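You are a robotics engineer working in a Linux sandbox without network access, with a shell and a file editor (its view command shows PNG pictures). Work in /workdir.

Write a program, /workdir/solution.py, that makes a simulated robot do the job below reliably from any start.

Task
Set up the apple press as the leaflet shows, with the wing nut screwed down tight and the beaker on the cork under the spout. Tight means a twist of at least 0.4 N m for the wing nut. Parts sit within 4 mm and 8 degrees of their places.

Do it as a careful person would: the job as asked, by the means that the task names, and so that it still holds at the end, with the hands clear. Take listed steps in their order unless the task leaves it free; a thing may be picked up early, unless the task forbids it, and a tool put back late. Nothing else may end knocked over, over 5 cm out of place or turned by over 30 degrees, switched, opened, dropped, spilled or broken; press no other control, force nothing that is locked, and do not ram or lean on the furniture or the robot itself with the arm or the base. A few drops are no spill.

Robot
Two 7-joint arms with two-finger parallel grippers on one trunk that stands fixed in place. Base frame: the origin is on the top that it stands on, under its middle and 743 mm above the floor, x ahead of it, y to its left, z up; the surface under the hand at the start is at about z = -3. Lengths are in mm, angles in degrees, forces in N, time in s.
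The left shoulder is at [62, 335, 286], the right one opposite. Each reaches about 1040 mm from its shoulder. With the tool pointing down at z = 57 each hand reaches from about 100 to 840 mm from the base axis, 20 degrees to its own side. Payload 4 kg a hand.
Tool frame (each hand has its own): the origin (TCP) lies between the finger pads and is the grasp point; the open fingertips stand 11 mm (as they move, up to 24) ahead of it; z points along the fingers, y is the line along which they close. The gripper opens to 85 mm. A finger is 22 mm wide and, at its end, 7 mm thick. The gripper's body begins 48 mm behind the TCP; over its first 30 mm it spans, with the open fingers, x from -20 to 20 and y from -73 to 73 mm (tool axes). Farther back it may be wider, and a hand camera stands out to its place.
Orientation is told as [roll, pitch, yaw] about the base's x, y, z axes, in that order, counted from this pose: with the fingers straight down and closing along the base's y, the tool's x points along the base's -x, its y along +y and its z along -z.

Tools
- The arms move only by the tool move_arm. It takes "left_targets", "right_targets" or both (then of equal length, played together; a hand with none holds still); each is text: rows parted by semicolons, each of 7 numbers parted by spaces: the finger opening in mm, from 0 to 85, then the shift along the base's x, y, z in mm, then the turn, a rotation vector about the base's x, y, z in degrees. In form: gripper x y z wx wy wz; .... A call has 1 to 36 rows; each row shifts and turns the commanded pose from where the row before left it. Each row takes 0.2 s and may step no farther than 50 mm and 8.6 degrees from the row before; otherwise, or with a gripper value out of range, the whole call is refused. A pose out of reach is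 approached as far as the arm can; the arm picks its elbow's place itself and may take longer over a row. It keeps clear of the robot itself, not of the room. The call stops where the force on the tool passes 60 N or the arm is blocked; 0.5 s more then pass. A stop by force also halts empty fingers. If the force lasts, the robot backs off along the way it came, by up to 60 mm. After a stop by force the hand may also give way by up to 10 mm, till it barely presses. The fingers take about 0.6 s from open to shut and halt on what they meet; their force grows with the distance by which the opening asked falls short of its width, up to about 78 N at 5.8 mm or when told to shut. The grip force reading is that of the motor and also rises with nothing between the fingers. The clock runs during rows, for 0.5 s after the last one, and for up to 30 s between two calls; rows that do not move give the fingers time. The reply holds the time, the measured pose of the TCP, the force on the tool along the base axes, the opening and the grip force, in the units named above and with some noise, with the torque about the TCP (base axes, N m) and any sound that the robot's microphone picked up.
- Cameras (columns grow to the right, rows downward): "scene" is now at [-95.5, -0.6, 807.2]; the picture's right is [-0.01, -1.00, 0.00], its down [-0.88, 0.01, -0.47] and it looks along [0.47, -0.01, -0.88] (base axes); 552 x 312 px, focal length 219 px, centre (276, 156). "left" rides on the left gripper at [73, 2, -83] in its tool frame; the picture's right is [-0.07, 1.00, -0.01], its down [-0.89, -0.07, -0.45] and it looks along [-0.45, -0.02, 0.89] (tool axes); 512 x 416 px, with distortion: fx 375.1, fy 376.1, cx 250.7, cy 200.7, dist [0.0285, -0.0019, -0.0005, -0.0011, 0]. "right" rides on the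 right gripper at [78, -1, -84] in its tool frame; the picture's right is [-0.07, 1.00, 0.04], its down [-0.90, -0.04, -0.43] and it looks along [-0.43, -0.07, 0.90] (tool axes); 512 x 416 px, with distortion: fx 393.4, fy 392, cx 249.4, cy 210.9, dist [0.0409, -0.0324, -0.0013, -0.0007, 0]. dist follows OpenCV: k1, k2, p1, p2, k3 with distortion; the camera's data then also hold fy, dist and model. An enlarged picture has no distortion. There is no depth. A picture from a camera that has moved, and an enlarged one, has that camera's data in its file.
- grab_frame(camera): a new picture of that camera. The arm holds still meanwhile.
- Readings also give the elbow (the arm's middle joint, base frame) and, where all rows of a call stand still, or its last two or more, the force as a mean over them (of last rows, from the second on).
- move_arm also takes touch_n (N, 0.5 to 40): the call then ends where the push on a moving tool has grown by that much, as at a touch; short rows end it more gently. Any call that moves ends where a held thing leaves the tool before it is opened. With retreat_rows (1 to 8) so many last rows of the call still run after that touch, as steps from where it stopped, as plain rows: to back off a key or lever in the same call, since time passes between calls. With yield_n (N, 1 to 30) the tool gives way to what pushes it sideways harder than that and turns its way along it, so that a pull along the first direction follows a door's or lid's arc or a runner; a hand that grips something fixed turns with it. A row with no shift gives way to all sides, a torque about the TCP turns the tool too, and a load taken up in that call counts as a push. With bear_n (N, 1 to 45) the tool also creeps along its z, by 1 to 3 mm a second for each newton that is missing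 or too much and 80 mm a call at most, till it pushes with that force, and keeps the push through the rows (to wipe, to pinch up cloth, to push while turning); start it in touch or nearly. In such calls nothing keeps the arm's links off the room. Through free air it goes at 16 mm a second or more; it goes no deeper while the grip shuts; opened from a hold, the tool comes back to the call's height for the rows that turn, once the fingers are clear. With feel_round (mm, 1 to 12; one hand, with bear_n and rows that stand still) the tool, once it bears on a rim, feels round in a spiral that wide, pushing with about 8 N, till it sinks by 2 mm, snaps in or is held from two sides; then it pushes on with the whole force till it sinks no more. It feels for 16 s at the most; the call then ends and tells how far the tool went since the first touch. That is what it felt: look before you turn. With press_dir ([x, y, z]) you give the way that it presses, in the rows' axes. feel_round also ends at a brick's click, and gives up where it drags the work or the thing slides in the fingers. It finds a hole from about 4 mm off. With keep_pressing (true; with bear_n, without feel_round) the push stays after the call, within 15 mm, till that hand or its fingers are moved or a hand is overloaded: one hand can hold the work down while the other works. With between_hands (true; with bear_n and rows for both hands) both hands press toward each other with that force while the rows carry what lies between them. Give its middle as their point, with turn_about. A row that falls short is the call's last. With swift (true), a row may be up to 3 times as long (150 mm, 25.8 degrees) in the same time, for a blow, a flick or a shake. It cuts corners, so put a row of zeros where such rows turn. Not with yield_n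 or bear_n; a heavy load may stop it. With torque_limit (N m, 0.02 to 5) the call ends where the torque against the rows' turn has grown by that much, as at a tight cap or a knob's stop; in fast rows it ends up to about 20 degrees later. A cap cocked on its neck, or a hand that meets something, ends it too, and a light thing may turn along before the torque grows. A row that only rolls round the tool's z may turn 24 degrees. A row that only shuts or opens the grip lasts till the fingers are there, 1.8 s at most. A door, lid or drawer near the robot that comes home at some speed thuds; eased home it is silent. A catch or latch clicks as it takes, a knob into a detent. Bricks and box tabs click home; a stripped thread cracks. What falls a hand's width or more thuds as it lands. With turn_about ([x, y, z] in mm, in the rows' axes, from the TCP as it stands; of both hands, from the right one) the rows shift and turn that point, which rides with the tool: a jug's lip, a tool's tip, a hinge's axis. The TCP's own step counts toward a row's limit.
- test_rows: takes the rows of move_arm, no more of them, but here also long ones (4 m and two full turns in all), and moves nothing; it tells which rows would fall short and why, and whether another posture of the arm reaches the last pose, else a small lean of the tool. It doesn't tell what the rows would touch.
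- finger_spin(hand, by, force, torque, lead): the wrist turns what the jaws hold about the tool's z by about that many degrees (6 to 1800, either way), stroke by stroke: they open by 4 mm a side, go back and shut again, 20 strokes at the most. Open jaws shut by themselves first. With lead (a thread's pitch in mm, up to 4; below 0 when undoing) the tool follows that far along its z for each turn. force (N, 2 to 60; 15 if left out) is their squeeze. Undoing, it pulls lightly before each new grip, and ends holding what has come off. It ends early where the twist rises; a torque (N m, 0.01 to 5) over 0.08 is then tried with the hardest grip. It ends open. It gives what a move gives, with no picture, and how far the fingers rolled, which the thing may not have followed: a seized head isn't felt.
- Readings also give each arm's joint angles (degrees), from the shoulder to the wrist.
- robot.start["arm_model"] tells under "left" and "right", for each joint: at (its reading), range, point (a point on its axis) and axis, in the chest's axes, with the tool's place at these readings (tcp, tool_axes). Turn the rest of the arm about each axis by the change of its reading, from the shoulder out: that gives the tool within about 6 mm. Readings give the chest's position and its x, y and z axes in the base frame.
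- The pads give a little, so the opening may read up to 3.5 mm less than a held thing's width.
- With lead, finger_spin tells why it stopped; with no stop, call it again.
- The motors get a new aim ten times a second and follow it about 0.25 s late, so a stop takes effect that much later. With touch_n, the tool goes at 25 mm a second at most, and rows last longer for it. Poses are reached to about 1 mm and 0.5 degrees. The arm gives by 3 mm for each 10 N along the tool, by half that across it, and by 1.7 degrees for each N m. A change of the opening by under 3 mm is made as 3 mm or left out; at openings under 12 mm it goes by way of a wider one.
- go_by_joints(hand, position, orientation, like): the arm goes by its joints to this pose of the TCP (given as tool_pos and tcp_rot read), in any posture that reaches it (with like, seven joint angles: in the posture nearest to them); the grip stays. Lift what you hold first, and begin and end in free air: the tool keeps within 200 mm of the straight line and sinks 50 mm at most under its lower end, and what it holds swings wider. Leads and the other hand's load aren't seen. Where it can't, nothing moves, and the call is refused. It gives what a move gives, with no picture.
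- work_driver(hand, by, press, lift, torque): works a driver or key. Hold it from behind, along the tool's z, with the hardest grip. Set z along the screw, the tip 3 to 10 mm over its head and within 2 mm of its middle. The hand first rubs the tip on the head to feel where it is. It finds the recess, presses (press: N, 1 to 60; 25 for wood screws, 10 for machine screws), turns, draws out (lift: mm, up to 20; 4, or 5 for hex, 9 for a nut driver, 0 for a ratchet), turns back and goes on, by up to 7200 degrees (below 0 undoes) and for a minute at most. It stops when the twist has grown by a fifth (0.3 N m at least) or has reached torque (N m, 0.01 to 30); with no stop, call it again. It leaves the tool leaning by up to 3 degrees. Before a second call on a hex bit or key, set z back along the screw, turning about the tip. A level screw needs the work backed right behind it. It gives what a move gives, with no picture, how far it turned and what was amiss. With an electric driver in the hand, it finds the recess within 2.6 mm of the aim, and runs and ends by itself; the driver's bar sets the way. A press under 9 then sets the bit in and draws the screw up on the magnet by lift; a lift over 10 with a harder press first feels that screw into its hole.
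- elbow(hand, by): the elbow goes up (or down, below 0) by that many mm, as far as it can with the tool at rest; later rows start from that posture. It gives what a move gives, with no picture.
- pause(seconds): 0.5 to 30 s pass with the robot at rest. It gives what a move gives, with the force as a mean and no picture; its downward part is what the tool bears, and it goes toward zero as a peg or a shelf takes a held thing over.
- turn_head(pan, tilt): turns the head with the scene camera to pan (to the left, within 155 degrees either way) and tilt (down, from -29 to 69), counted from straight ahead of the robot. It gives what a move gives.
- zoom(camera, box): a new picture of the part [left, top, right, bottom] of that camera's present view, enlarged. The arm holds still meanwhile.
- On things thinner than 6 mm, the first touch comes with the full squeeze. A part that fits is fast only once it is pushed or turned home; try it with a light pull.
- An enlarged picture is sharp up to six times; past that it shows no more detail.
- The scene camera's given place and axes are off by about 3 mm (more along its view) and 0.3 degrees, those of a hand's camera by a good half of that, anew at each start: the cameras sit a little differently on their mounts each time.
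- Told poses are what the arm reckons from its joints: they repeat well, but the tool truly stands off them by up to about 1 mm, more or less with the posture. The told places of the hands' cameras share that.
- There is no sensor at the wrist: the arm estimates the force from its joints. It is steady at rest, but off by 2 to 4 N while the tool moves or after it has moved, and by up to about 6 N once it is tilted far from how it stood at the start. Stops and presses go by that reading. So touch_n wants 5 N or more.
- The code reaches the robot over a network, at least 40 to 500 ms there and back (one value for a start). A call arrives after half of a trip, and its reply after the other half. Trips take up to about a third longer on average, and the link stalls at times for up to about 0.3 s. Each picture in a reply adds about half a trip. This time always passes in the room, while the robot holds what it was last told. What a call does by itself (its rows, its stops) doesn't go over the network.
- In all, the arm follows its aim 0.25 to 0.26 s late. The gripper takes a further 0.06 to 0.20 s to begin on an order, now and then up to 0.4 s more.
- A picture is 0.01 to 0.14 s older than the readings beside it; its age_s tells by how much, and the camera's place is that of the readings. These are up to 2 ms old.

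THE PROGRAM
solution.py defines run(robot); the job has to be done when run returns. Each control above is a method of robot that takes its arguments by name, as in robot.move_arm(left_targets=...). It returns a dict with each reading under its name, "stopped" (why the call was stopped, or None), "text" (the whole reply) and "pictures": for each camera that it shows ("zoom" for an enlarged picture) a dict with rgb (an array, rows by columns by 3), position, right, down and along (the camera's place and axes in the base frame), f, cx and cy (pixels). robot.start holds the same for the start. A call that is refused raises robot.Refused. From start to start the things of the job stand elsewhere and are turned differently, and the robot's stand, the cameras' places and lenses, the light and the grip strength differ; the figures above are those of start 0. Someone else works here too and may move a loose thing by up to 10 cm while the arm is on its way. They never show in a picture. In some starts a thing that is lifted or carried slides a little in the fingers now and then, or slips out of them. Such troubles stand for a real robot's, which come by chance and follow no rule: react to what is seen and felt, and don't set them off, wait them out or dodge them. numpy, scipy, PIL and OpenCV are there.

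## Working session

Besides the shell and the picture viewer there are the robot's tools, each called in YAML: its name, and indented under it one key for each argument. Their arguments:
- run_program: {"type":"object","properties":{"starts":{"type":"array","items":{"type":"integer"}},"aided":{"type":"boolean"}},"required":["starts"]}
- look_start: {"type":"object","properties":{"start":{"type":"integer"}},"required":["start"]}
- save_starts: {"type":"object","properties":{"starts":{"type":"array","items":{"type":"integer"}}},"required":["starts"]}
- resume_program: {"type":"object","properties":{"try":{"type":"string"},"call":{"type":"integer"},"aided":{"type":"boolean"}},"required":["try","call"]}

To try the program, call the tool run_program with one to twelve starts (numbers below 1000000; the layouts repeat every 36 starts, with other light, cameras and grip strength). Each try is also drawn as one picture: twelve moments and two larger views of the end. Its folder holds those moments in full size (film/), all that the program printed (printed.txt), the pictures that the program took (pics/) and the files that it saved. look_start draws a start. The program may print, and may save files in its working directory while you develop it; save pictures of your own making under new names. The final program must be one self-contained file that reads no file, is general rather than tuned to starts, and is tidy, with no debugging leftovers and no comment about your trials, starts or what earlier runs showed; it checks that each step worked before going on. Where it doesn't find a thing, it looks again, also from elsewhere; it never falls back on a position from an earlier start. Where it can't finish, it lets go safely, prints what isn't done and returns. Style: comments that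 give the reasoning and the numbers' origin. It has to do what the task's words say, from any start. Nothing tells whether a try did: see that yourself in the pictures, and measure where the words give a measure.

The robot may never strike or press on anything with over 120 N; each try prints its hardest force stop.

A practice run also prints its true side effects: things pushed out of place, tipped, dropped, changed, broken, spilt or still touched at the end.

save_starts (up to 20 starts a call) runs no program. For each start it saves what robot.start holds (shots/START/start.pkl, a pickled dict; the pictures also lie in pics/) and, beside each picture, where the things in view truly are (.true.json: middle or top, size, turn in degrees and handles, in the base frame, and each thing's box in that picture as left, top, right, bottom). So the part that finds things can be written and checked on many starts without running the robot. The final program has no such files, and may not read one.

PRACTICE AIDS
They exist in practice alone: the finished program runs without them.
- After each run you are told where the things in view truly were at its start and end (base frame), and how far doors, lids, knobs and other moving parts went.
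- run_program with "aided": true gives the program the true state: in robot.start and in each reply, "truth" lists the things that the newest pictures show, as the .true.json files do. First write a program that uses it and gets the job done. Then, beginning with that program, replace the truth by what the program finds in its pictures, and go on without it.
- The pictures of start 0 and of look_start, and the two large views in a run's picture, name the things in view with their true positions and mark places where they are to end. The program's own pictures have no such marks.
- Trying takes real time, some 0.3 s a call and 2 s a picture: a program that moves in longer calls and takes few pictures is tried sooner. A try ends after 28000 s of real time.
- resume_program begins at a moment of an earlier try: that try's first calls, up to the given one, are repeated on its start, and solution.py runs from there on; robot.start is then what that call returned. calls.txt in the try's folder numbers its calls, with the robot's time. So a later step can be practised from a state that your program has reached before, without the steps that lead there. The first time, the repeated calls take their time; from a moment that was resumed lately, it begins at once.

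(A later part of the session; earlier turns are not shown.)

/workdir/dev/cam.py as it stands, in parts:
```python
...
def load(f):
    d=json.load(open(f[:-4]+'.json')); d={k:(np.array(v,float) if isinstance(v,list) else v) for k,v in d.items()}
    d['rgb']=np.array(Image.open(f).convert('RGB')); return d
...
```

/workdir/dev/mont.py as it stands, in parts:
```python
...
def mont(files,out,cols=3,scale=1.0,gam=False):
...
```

```bash
cd /workdir && cat dev/src/30_vision.py dev/src/40_arm.py
```

```text
# --------------------------------------------------------------------------------------
# Measuring in pictures: a thing's edges are laid over the picture and moved until they
# lie on its steps of colour. Steps are taken between logarithms, so that neither the
# light nor a colour cast matters.
# --------------------------------------------------------------------------------------

CLEAR_STEP = 0.04   # a step of log colour per pixel that stands out of the cameras' grain


class View:
    """A picture without distortion, and what of the robot stood in the way when it was taken."""

    def __init__(self, camera, picture, error=(0, 0, 0), balls=None, hands=()):
        self.camera, self.balls, self.hands = camera, balls, list(hands)
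        self.pose = shift(*(np.array(picture["position"]) + error))
        self.pose[:3, :3] = np.c_[picture["right"], picture["down"], picture["along"]]
        self.eye, self.focal = self.pose[:3, 3], picture["f"]
        self.middle = np.array([picture["cx"], picture["cy"]]) - 0.5
        self.rgb = np.asarray(picture["rgb"])
        self.size = np.array(self.rgb.shape[1::-1])

    def image(self):
        floor = 6 + 0.1 * np.median(self.rgb)   # keeps the grain in dark places small
        return np.log(cv2.GaussianBlur(self.rgb.astype(np.float32), (0, 0), 0.7) + float(floor))

    def project(self, points):
        local = (points - self.eye) @ self.pose[:3, :3]
        return local[..., :2] / np.maximum(local[..., 2:], 1) * self.focal + self.middle

    def sample(self, pixels):
        """The log colour at an array (rows, columns, 2) of pixels."""
        return cv2.remap(self.image, pixels.astype(np.float32), None, cv2.INTER_LINEAR,
                         borderMode=cv2.BORDER_REPLICATE)

    def sees(self, points, screens=()):
        pixels = self.project(points)
        seen = np.all((pixels > 2) & (pixels < self.size - 3), axis=1)
        if self.balls is not None:
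            seen[seen] = ~balls_hide(self.balls, points[seen], self.eye)
        for screen in [*self.hands, *screens]:
            seen[seen] = ~screen.hides(points[seen], self.eye)
        return seen


class Probe:
    """One thing's visible edges in one view, with the picture's steps across each of them."""

    def __init__(self, view, place, x, screens, reach):
        thing = place(x, view)
        edges = thing.edges(view.eye)
        self.share = 0.0
        if len(edges):
            seen = view.sees(apply(thing.frame, edges[:, :3]), screens)
            edges, self.share = edges[seen], seen.mean()
        self.count = len(edges)
        if not self.count:
            return
        self.points = points = apply(thing.frame, edges[:, :3])
        pixels = view.project(points)
        along = view.project(apply(thing.frame, edges[:, :3] + edges[:, 3:])) - pixels
        along /= norm(along)[:, None] + 1e-9
        across = along[:, ::-1] * [1, -1]
        self.pixels = pixels
        self.per_mm = view.focal / np.median(norm(points - view.eye))
        # How far each edge point moves across its edge for a unit of each parameter.
        self.slopes = np.stack(
            [np.sum((view.project(apply(place(x + step, view).frame, edges[:, :3])) - pixels)
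                    * across, axis=1) / 1e-3 for step in 1e-3 * np.eye(len(x))], axis=1)
        span = np.ceil(min(reach * self.per_mm, 150) + 4)
        self.offsets = np.arange(-span, span + 0.1, 0.5)
        line = pixels[:, None] + across[:, None] * self.offsets[:, None]
        colour = sum(view.sample(line + along[:, None] * k) for k in (-1.5, 0, 1.5)) / 3
        steps = 2 * norm(ndimage.gaussian_filter1d(colour, 1.2, axis=1, order=1))
        self.strength = steps ** 2 / (steps ** 2 + CLEAR_STEP ** 2)
        self.peaks = self.strength * (steps >= ndimage.maximum_filter1d(steps, 5, axis=1))

    def nearest(self, width):
        """For each edge point, the offset and the weight of the best step near it."""
        width = max(width * self.per_mm, 1.0)
        score = self.peaks * np.exp(-0.5 * (self.offsets / width) ** 2)
        return self.offsets[score.argmax(axis=1)], score.max(axis=1)

    def votes(self, changes, width):
        """How well the edges would lie on steps after each of these parameter changes."""
        width = 2 * max(width * self.per_mm, 1.0)
        bell = np.exp(-0.5 * (np.arange(-int(2 * width), int(2 * width) + 1) / width) ** 2)
        spread = np.exp(ndimage.grey_dilation(np.log(self.peaks + 0.02),
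                                              structure=np.log(bell)[None], mode="nearest"))
        rows = np.arange(0, self.count, 1 + self.count // 250)
        columns = 2 * (changes @ self.slopes[rows].T - self.offsets[0]) + 0.5
        columns = np.clip(columns, 0, len(self.offsets) - 1).astype(int)
        return spread[rows, columns].mean(axis=1) * self.count


Fit = collections.namedtuple("Fit", "x support share probes")


def fit(views, models, spread, search=None, start=None):
    """Finds the parameters x that lay the models' edges on the pictures.

    A model is (place, screens): place(x, view) gives the thing, and the screens may hide it.
    `spread` is how far each parameter is expected to be from 0. A wide random search over
    `search` comes first, because an edge easily locks on to its neighbour; least squares
    follow. Support is the mean weight of the edges (0 to 1), share the part of them in sight.
    """
    spread = np.array(spread, float)
    search = spread if search is None else np.array(search, float)
    x = np.zeros(len(spread)) if start is None else np.array(start, float)
    random = np.random.default_rng(0)

    def probe(reach):
        probes = [Probe(view, place, x, screens, reach)
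                  for view in views for place, screens in models]
        return [p for p in probes if p.count]

    for part in (1.0, 0.4) if search.any() else ():
        probes = probe(4 * part * search.max())
        if probes:
            draws = np.vstack([np.zeros(len(x)), random.normal(size=(2500, len(x)))])
            changes = draws * search * part
            votes = sum(p.votes(changes, 0.2 * part * search.max()) for p in probes)
            x = x + changes[np.argmax(votes * (1 - 0.01 * norm(draws * (search > 0)) ** 2))]
    for width in (1.0, 0.7, 0.5, 0.4, 0.4):
        probes = probe(3 * width)
        if not probes:
            return Fit(x, 0.0, 0.0, [])
        matrix, pull = np.diag(spread ** -2.0), -x / spread ** 2
        for p in probes:
            offset, weight = p.nearest(width)
            # An edge point is good to a pixel, and to 0.6 mm for the sake of the bevels.
            weight = weight / (1 + (0.6 * p.per_mm) ** 2)
            matrix += p.slopes.T @ (p.slopes * weight[:, None])
            pull += p.slopes.T @ (offset * weight)
        x = x + np.linalg.solve(matrix, pull)
    support = np.concatenate([p.nearest(0.6)[1] for p in probes]).mean()
    return Fit(x, support, max(p.share for p in probes), probes)


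def grid(x_range, y_range, pitch):
    """Points (rows, columns, 3) over a rectangle at z = 0."""
    x, y = np.meshgrid(np.arange(*x_range, pitch), np.arange(*y_range, pitch), indexing="ij")
    return np.dstack([x, y, 0.0 * x])


def find_tray(view):
    """The middle of the press's tray: a green disc of 150 mm with no green around it."""
    points = grid((-200, 950), (-800, 800), 5) + [0, 0, TRAY_FLOOR]
    seen = view.sees(points.reshape(-1, 3)).reshape(points.shape[:2])
    if not seen.any():
        return None
    colour = view.sample(view.project(points))
    green = colour[..., 1] - colour[..., 0]
    green = np.clip((green - np.median(green[seen]) - 0.15) / 0.2, 0, 1) * seen
    radius = norm(grid((-110, 111), (-110, 111), 5))
    disc, ring = radius < 70, (radius > 88) & (radius < 110)
    score = cv2.filter2D(green, -1, disc / disc.sum() - ring / ring.sum())
    return points.reshape(-1, 3)[score.argmax()] if score.max() > 0.3 else None


def fit_press(view, tray):
    """The press's place, turn and scale in an enlarged picture of it."""
    found = []
    for scale in (0.94, 1.0, 1.06):
        # Up or down the line of sight to the tray at this scale; then all the way round.
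        ray = tray - view.eye
        x, y, _ = view.eye + ray * (scale * 86 + TABLE_GUESS - view.eye[2]) / ray[2]
        bowl = Thing("press", shift(x, y, TABLE_GUESS), scale, SOLIDS["press"][2:4])
        result = fit([view], [(sized(bowl), ())], (6, 6, 1e-3, 2))
        found.append((result.support, sized(bowl)(result.x, view)))
    bowl = max(found, key=lambda item: item[0])[1]
    board = Thing("press", bowl.pose, bowl.scale, [SOLIDS["press"][k] for k in (0, 1, 4)])
    scores = []
    for yaw in range(0, 360, 2):
        p = Probe(view, sized(board), np.array([0, 0, yaw, 0.0]), [bowl], 6)
        scores.append(p.nearest(2)[1].sum() / (p.count + 40) if p.count else 0)
    press = Thing("press", bowl.pose @ turn(z=2 * np.argmax(scores)), bowl.scale)
    result = fit([view], [(sized(press), ())], (2, 2, 2, 1))
    return sized(press)(result.x, view), result


TABLE_GUESS = -3.0   # the task's height of the table, till it is measured


def sized(thing):
    """A model that slides (x, y), turns (yaw) and grows (percent) on the table."""
    return lambda x, view: thing.at(stepped(thing.pose, (x[0], x[1], 0), (0, 0, x[2])),
                                    thing.scale * (1 + x[3] / 100))


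def upright(thing):
    """A model that shifts (x, y, z) and turns about the vertical."""
    return lambda x, view: thing.at(stepped(thing.pose, x[:3], (0, 0, x[3])))


# --------------------------------------------------------------------------------------
# The arms' kinematics. The robot does not keep its links off the room, so the program
# picks every posture itself and checks it first, with the arm as a string of balls.
# --------------------------------------------------------------------------------------

DOWN = np.diag([-1.0, 1, -1, 1])   # the tool's axes at roll = pitch = yaw = 0
JOINT_MARGIN = 2.0                 # degrees kept from each joint's end

# Balls in the tool frame that enclose the fingers, gripper, camera and wrist housing.
HAND_BALLS = np.array([[0, -28, -2, 30], [0, 28, -2, 30], [0, -40, -62, 44], [0, 40, -62, 44],
                       [-10, 0, -115, 52], [80, 0, -98, 32], [55, -25, -153, 36],
                       [55, 25, -153, 36], [0, 0, -185, 43], [0, 0, -230, 43]], float)
# Balls on the links: from which joint to which, how far between them, how far along the
# first one's axis (the joints' housings stand out sideways), and the radius.
LINK_BALLS = np.array([[0, 1, 0.5, 0, 50], [1, 3, 0, -25, 52], [1, 3, 0, 25, 52]]
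                      + [[1, 3, t, 0, r] for t, r in zip(np.arange(1, 8) / 8,
                                                         (66, 60, 52, 50, 52, 60, 66))]
                      + [[3, 5, 0, -25, 52], [3, 5, 0, 25, 52]]
                      + [[3, 5, t, 0, r] for t, r in zip(np.arange(1, 7) / 7,
                                                         (66, 60, 50, 44, 44, 52))]
                      + [[5, 6, 0, -20, 44], [5, 6, 0, 20, 44], [5, 6, 0.25, 0, 52]])
FOREARM = 13   # the first of the balls beyond the elbow


def column(bottom, top, radius):
    """Balls along a line."""
    count = int(norm(np.subtract(top, bottom)) / radius * 1.3) + 2
    return np.c_[np.linspace(bottom, top, count), np.full(count, radius)]


class Chain:
    """One arm's joints, from robot.start["arm_model"]; postures come in rows of seven."""

    def __init__(self, start, side):
        model = start["arm_model"][side]
        chest = shift(*start["chest position"])
        chest[:3, :3] = np.transpose(start["chest axes"])
        self.at, self.ends = np.array(model["at"]), np.transpose(model["range"])
        self.points = apply(chest, model["point"])
        self.axes = np.array(model["axis"]) @ chest[:3, :3].T
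        self.axes /= norm(self.axes)[:, None]
        self.cross = np.array([np.cross(np.eye(3), axis) for axis in self.axes])
        self.tcp = apply(chest, model["tcp"])
        self.tool = Rotation.from_matrix(
            chest[:3, :3] @ np.transpose(model["tool_axes"])).as_matrix()
        self.foot = self.points[0] * [1, 1, 0]

    def forward(self, postures):
        """The tool poses, and a point on and the direction of each joint's axis."""
        angles = np.radians(np.atleast_2d(postures) - self.at)[:, :, None, None]
        count = len(angles)
        turns = (np.eye(3) + np.sin(angles) * self.cross
                 + (1 - np.cos(angles)) * (self.cross @ self.cross))
        rotation, offset = np.tile(np.eye(3), (count, 1, 1)), np.zeros((count, 3))
        points, axes = np.empty((2, count, 7, 3))
        for j in range(7):
            points[:, j], axes[:, j] = rotation @ self.points[j] + offset, rotation @ self.axes[j]
            rotation = rotation @ turns[:, j]
            offset = points[:, j] - rotation @ self.points[j]
        poses = np.tile(np.eye(4), (count, 1, 1))
        poses[:, :3, :3], poses[:, :3, 3] = rotation @ self.tool, rotation @ self.tcp + offset
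        return poses, points, axes

    def solve(self, seeds, poses, rounds=40, margin=JOINT_MARGIN):
        """Damped least squares from each seed; also which seeds arrived.

        It takes the least joint motion, as the arm itself does when it follows rows.
        """
        postures = np.array(np.atleast_2d(seeds), float)
        poses = np.broadcast_to(poses, (len(postures), 4, 4))
        busy = np.arange(len(postures))
        for _ in range(rounds):
            tools, points, axes = self.forward(postures[busy])
            turns = poses[busy, :3, :3] @ tools[:, :3, :3].transpose(0, 2, 1)
            # 300 mm weigh as much as a radian.
            error = np.c_[(poses[busy, :3, 3] - tools[:, :3, 3]) / 300,
                          Rotation.from_matrix(turns).as_rotvec()]
            on = norm(error) > 5e-4
            busy, error = busy[on], error[on]
            if not len(busy):
                break
            slopes = np.dstack([np.cross(axes, tools[:, None, :3, 3] - points) / 300, axes])[on]
            damping = (1e-4 + 0.02 * norm(error))[:, None, None] * np.eye(6)
            step = (slopes @ np.linalg.solve(slopes.transpose(0, 2, 1) @ slopes + damping,
                                             error[..., None]))[..., 0]
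            step /= np.maximum(1, 2 * np.abs(step).max(axis=1, keepdims=True))
            postures[busy] = np.clip(postures[busy] + np.degrees(step),
                                     self.ends[0] + margin, self.ends[1] - margin)
        return postures, ~np.isin(np.arange(len(postures)), busy)

    def balls(self, postures, carried=HAND_BALLS):
        """The balls (posture, ball, 4) of the links and of what the tool carries."""
        tools, points, axes = self.forward(postures)
        a, b = LINK_BALLS[:, 0].astype(int), LINK_BALLS[:, 1].astype(int)
        links = (points[:, a] + LINK_BALLS[:, 2:3] * (points[:, b] - points[:, a])
                 + LINK_BALLS[:, 3:4] * axes[:, a])
        hand = carried[:, :3] @ tools[:, :3, :3].transpose(0, 2, 1) + tools[:, None, :3, 3]
        radii = np.r_[LINK_BALLS[:, 4], carried[:, 3]]
        return np.dstack([np.hstack([links, hand]), np.tile(radii, (len(tools), 1))])


# The trunk: a drum and a plate at the origin, and the head's mast, which leans back.
TRUNK = Thing("trunk", np.eye(4),
              solids=[Tube(0, 58, -10, 60), Box((-125, -35, 55), (70, 35, 102))])
MAST = column((-10, 0, 100), (-150, 0, 740), 32)
```

```bash
cd /workdir && cat dev/lib.py dev/truth.py dev/mont.py; echo ------; sed -n '/^def run/,$p' solution.py; ls runs | tail -30
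```

```text
import glob,pickle,os,sys,time
for _f in sorted(glob.glob('/workdir/dev/src/[0-9]*.py')): exec(compile(open(_f).read(),_f,'exec'))
from mont import mont
from truth import truth
np.set_printoptions(suppress=True,precision=2,linewidth=170)
def canvas(v,k=1):
    a=v.rgb.astype(float); im=(255*np.clip(a/np.percentile(a,99.7),0,1)**.75).astype(np.uint8)
    return cv2.resize(im,None,fx=k,fy=k,interpolation=cv2.INTER_CUBIC) if k!=1 else im.copy()
def draw(im,v,t,col=(0,255,255),screens=()):
    k=im.shape[1]/v.size[0]; P=apply(t.frame,t.edges(v.eye)[:,:3]); P=P[v.sees(P,screens)]
    for u in ((v.project(P)+.5)*k).astype(int): im[u[1]:u[1]+1+(k>1.2),u[0]:u[0]+1+(k>1.2)]=col
    return im
def shot(s): return pickle.load(open(f'/workdir/shots/{s}/start.pkl','rb'))
def allballs(st,r=None):
    r=r or st; B=[MAST]
    for h in ('left','right'):
        c=Chain(st,h); B+=[c.balls(r[h+'_joint angles'])[0],column(c.foot,c.points[0],50)]
    return np.vstack(B)
SHOTS=sorted(map(int,os.listdir('/workdir/shots')))
import json,pickle,numpy as np
def truth(s):
    T={}
    for c in ('scene','left','right'):
        for t in json.load(open(f'/workdir/shots/{s}/pics/000_{c}.true.json'))['things']:
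            T[(t['name'],tuple(t['centre']))]=t
    return [T[k] for k in sorted(T)]
import sys,numpy as np
from PIL import Image,ImageDraw
def mont(files,out,cols=3,scale=1.0,gam=False):
    ims=[]
    for f in files:
        im=Image.open(f).convert('RGB') if isinstance(f,str) else Image.fromarray(f)
        if gam:
            a=np.array(im).astype(float); a=a/np.percentile(a,99.5); im=Image.fromarray((np.clip(a,0,1)**0.7*255).astype(np.uint8))
        if scale!=1: im=im.resize((int(im.width*scale),int(im.height*scale)),Image.LANCZOS)
        if isinstance(f,str): ImageDraw.Draw(im).text((2,2),f[-28:],fill=(0,255,255))
        ims.append(im)
    w=max(i.width for i in ims);h=max(i.height for i in ims)
    rows=-(-len(ims)//cols)
    M=Image.new('RGB',(w*min(cols,len(ims)),h*rows))
    for k,i in enumerate(ims): M.paste(i,((k%cols)*w,(k//cols)*h))
    M.save(out)
if __name__=='__main__':
    a=sys.argv[1:]
    g='-g' in a
    if g: a.remove('-g')
    mont(a[3:],a[0],int(a[1]),float(a[2]),g)
------
def run(robot):
    st=robot.start; log={'start':st,'pics':[]}; last=st
    def allballs():
        B=[MAST]
        for h in ('left','right'):
            c=Chain(st,h); B+=[c.balls(last[h+'_joint angles'])[0],column(c.foot,c.points[0],50)]
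        return np.vstack(B)
    v=View('scene',st['pictures']['scene'],balls=allballs())
    def zoom(name,v,box):
        box=np.clip(box,0,np.r_[v.size,v.size])
        p=robot.zoom(camera=v.camera,box=[float(b) for b in box])['pictures']['zoom']
        log['pics'].append((name,v.camera,p,{k:x for k,x in last.items() if k!='pictures'})); return View(v.camera,p,balls=allballs())
    def box(v,P): u=v.project(P); return np.r_[u.min(0),u.max(0)]
    tray=find_tray(v)
    z=zoom('press',v,box(v,tray+np.array([[-190,0,-80],[190,0,-80],[0,190,-80],[0,-190,-80],[0,0,190]])))
    press,r=fit_press(z,tray)
    b=np.clip(box(v,apply(press.pose,grid((-600,601),(-380,381),20).reshape(-1,3))),0,np.r_[v.size,v.size])
    w=(b[2:]-b[:2])/2+12
    for x in (b[0],b[2]-w[0]):
        for y in (b[1],b[3]-w[1]): zoom('tile',v,[x,y,x+w[0],y+w[1]])
    rows='30 0 0 0 0 0 0;'*3+'30 0 0 0 0 0 0'
    last=robot.move_arm(left_targets=rows,right_targets=rows)
    for h in ('left','right'):
        hv=View(h,st['pictures'][h]); zoom('wide',hv,[0,0,512,416])
        T=shift(*last[h+'_tool_pos'])@DOWN
        zoom('pads',hv,box(hv,apply(T,Box((-14,-25,-16),(14,25,28)).corners)))
    pickle.dump(log,open('log.pkl','wb'))
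002_start1
004_start1
005_start1
007_start8
008_start8
009_start8
010_start8
011_start0
011_start1
011_start10
011_start11
011_start2
011_start3
011_start4
011_start5
011_start6
011_start7
011_start8
011_start9
```

```bash
cd /workdir/dev && cp ../solution.py survey_prog.py && cat > t.py <<'E'
from lib import *
L=pickle.load(open('../runs/011_start0/log.pkl','rb'))
mont([p['rgb'] for n,c,p,r in L['pics']]+[L['start']['pictures']['scene']['rgb']],'v.png',3,1,True)
E
python3 t.py; cat lib0.py lib1.py
```

```text
import numpy as np, cv2, pickle, time
from scipy.spatial.transform import Rotation as Rot
R0=np.diag([-1.,1,-1])
def rz(a): return Rot.from_euler('z',a,degrees=True).as_matrix()
def ry(a): return Rot.from_euler('y',a,degrees=True).as_matrix()
def rx(a): return Rot.from_euler('x',a,degrees=True).as_matrix()
def unit(v): v=np.array(v,float); return v/np.linalg.norm(v)
class Bot:
    def __init__(s,robot):
        s.r=robot; s.last=robot.start; s.grip={h:85 for h in ('left','right')}; s.mount={}; s.K={}
        for h in ('left','right'):
            pic=robot.start['pictures'].get(h) or robot.grab_frame(camera=h)['pictures'][h]
            p,R=s.pose(h); C=np.c_[pic['right'],pic['down'],pic['along']]
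            s.mount[h]=(R.T@(pic['position']-p),R.T@C); s.K[h]=pic
        s.K['scene']=robot.start['pictures'].get('scene') or robot.grab_frame(camera='scene')['pictures']['scene']
        s.log=[]
    def pose(s,h): return np.array(s.last[h+'_tool_pos']),Rot.from_euler('xyz',s.last[h+'_tcp_rot'],degrees=True).as_matrix()@R0
    def rows(s,h,p,R,step=45,astep=8,g=None):
        p0,Ra=s.pose(h); d=np.array(p)-p0; w=Rot.from_matrix(R@Ra.T).as_rotvec(degrees=True)
        n=max(1,int(np.ceil(max(np.linalg.norm(d)/step,np.linalg.norm(w)/astep))))
        return ';'.join(['%.1f %.3f %.3f %.3f %.3f %.3f %.3f'%(s.grip[h],*(d/n),*(w/n))]*min(n,36))
    def go(s,h,p,R=None,g=None,step=45,**kw):
        if R is None: R=s.pose(h)[1]
        if g is not None: s.grip[h]=g
        s.last=s.r.move_arm(**{h+'_targets':s.rows(h,p,R,step)},**kw)
        q,Q=s.pose(h)
        print('go',h,np.round(p,1),'err',np.round(q-p,1),np.round(Rot.from_matrix(Q@R.T).as_rotvec(degrees=True),1),s.last['stopped'],s.last[h+'_joint angles'],s.last[h+'_ft_force'],s.last[h+'_gripper_width'],s.last['time'])
        return s.last
    def cam(s,c):
        if c=='scene': k=s.K[c]; return k['position'],np.c_[k['right'],k['down'],k['along']]
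        p,R=s.pose(c); return p+R@s.mount[c][0],R@s.mount[c][1]
    def zoom(s,c,X,rad):
        o,C=s.cam(c); k=s.K[c]; v=C.T@(np.array(X)-o); u=k['cx']+k['f']*v[0]/v[2]; w=k['cy']+k['f']*v[1]/v[2]; r=k['f']*rad/v[2]
        H,W=k['rgb'].shape[:2]
        try:
            out=s.r.zoom(camera=c,box=[max(0,u-r),max(0,w-r),min(W,u+r),min(H,w+r)])
        except s.r.Refused as e:
            print('refused',e); return
        s.log.append((c,out['pictures']['zoom'],{k:v for k,v in s.last.items() if k!='pictures'})); return out['pictures']['zoom']
    def frame(s,c):
        out=s.r.grab_frame(camera=c); s.log.append((c,out['pictures'][c],{k:v for k,v in s.last.items() if k!='pictures'})); return out['pictures'][c]
    def look(s,h,X,dist,R):
        o,C=s.mount[h]; a=R@C@unit([0,-0.15,1])
        return s.go(h,np.array(X)-dist*a-R@o,R)
    def save(s): pickle.dump(s.log,open('log.pkl','wb'))
import numpy as np, cv2, pickle, time
from scipy.spatial.transform import Rotation as Rot
R0=np.diag([-1.,1,-1])
def rz(a): return Rot.from_euler('z',a,degrees=True).as_matrix()
def ry(a): return Rot.from_euler('y',a,degrees=True).as_matrix()
def rx(a): return Rot.from_euler('x',a,degrees=True).as_matrix()
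def unit(v): v=np.array(v,float); return v/np.linalg.norm(v)
class Bot:
    def __init__(s,robot):
        s.r=robot; s.last=robot.start; s.grip={h:85 for h in ('left','right')}; s.mount={}; s.K={}
        for h in ('left','right'):
            pic=robot.start['pictures'].get(h) or robot.grab_frame(camera=h)['pictures'][h]
            p,R=s.pose(h); C=np.c_[pic['right'],pic['down'],pic['along']]
            s.mount[h]=(R.T@(pic['position']-p),R.T@C); s.K[h]=pic
        s.K['scene']=robot.start['pictures'].get('scene') or robot.grab_frame(camera='scene')['pictures']['scene']
        s.log=[]
    def pose(s,h): return np.array(s.last[h+'_tool_pos']),Rot.from_euler('xyz',s.last[h+'_tcp_rot'],degrees=True).as_matrix()@R0
    def rows(s,h,p,R,step=45,astep=8,g=None):
        p0,Ra=s.pose(h); d=np.array(p)-p0; w=Rot.from_matrix(R@Ra.T).as_rotvec(degrees=True)
        n=max(1,int(np.ceil(max(np.linalg.norm(d)/step,np.linalg.norm(w)/astep))))
        return ';'.join(['%.1f %.3f %.3f %.3f %.3f %.3f %.3f'%(s.grip[h],*(d/n),*(w/n))]*min(n,36))
    def go(s,h,p,R=None,g=None,step=45,**kw):
        if R is None: R=s.pose(h)[1]
        if g is not None: s.grip[h]=g
        s.last=s.r.move_arm(**{h+'_targets':s.rows(h,p,R,step)},**kw)
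        q,Q=s.pose(h)
        print('go',h,np.round(p,1),'err',np.round(q-p,1),np.round(Rot.from_matrix(Q@R.T).as_rotvec(degrees=True),1),s.last['stopped'],s.last[h+'_joint angles'],s.last[h+'_ft_force'],s.last[h+'_gripper_width'],s.last['time'])
        return s.last
    def cam(s,c):
        if c=='scene': k=s.K[c]; return k['position'],np.c_[k['right'],k['down'],k['along']]
        p,R=s.pose(c); return p+R@s.mount[c][0],R@s.mount[c][1]
    def zoom(s,c,X,rad):
        o,C=s.cam(c); k=s.K[c]; v=C.T@(np.array(X)-o); u=k['cx']+k['f']*v[0]/v[2]; w=k['cy']+k['f']*v[1]/v[2]; r=k['f']*rad/v[2]
        H,W=k['rgb'].shape[:2]
        try:
            out=s.r.zoom(camera=c,box=[max(0,u-r),max(0,w-r),min(W,u+r),min(H,w+r)])
        except s.r.Refused as e:
            print('refused',e); return
        s.log.append((c,out['pictures']['zoom'],{k:v for k,v in s.last.items() if k!='pictures'})); return out['pictures']['zoom']
    def frame(s,c):
        out=s.r.grab_frame(camera=c); s.log.append((c,out['pictures'][c],{k:v for k,v in s.last.items() if k!='pictures'})); return out['pictures'][c]
    def look(s,h,X,dist,R):
        o,C=s.mount[h]; a=R@C@unit([0,-0.15,1])
        return s.go(h,np.array(X)-dist*a-R@o,R)
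    def save(s): pickle.dump(s.log,open('log.pkl','wb'))
import numpy as np
from scipy.spatial.transform import Rotation as Rot
class Chain:
    def __init__(s,start,h):
        m=start['arm_model'][h]; A=np.array(start['chest axes']).T; o=np.array(start['chest position'])
        s.at=np.array(m['at']); s.lim=np.array(m['range']); s.pt=np.array(m['point'])@A.T+o; s.ax=np.array(m['axis'])@A.T
        s.ax/=np.linalg.norm(s.ax,axis=1)[:,None]
        s.tcp=A@m['tcp']+o; s.R=Rot.from_matrix(A@np.array(m['tool_axes']).T).as_matrix()
        s.K=np.array([np.cross(np.eye(3),a) for a in s.ax]); s.K2=s.K@s.K
    def fk(s,q):
        q=np.atleast_2d(q); a=np.radians(q-s.at); n=len(q)
        R=np.broadcast_to(np.eye(3),(n,3,3)); t=np.zeros((n,3)); P=np.empty((n,7,3)); Z=np.empty((n,7,3))
        for j in range(7):
            P[:,j]=R@s.pt[j]+t; Z[:,j]=R@s.ax[j]
            R=R@(np.eye(3)+np.sin(a[:,j,None,None])*s.K[j]+(1-np.cos(a[:,j,None,None]))*s.K2[j]); t=P[:,j]-R@s.pt[j]
        return R@s.tcp+t,R@s.R,P,Z
    def ik(s,q,p,R,it=40,margin=3):
        q=np.array(np.atleast_2d(q),float)
        for _ in range(it):
            x,Q,P,Z=s.fk(q)
            e=np.c_[(p-x)/300,Rot.from_matrix(R@Q.transpose(0,2,1)).as_rotvec()]
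            err=np.linalg.norm(e,axis=1)
            if err.max()<1e-4: break
            J=np.concatenate([np.cross(Z,x[:,None]-P)/300,Z],2)
            d=(J@np.linalg.solve(J.transpose(0,2,1)@J+(1e-4+0.02*err[:,None,None])*np.eye(6),e[...,None]))[...,0]
            d*=np.minimum(1,0.5/(np.abs(d).max(1,keepdims=True)+1e-9))
            q=np.clip(q+np.degrees(d),s.lim[:,0]+margin,s.lim[:,1]-margin)
        return q,err<2e-3
np.set_printoptions(suppress=True,precision=1,linewidth=170)
def best(b,h,p,R):
    c=Chain(b.r.start,h); rng=np.random.default_rng(0); q0=np.array(b.last[h+'_joint angles'])
    q,ok=c.ik(q0+rng.normal(0,50,(150,7)),np.array(p,float),R,margin=6)
    q=q[ok]
    if not len(q): return None
    _,_,P,_=c.fk(q)
    return q[np.argmin(np.linalg.norm(q-q0,axis=1)+2*np.maximum(0,520-P[:,3,2]))]
def gj(b,h,p,R):
    q=best(b,h,p,R)
    if q is None: print('no ik',p); return False
    t=b.last['time']; q0=np.array(b.last[h+'_joint angles'])
    try: b.last=b.r.go_by_joints(hand=h,position=list(map(float,p)),orientation=list(Rot.from_matrix(R@R0).as_euler('xyz',degrees=True)),like=list(q))
    except b.r.Refused as e: print('refused',e,q0,q); return False
    print('gj',h,np.round(p),b.last['stopped'],'dq',np.abs(q-q0).max().round(),'err',np.array(b.last[h+'_joint angles'])-q,b.pose(h)[0]-p,round(b.last['time']-t,1)); return True
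def view(b,h,X,dist,yaw,tilt):
    R=rz(yaw)@ry(-tilt)@R0; o,C=b.mount[h]; a=R@C@unit([0,-0.15,1])
    return gj(b,h,np.array(X)-dist*a-R@o,R)
```

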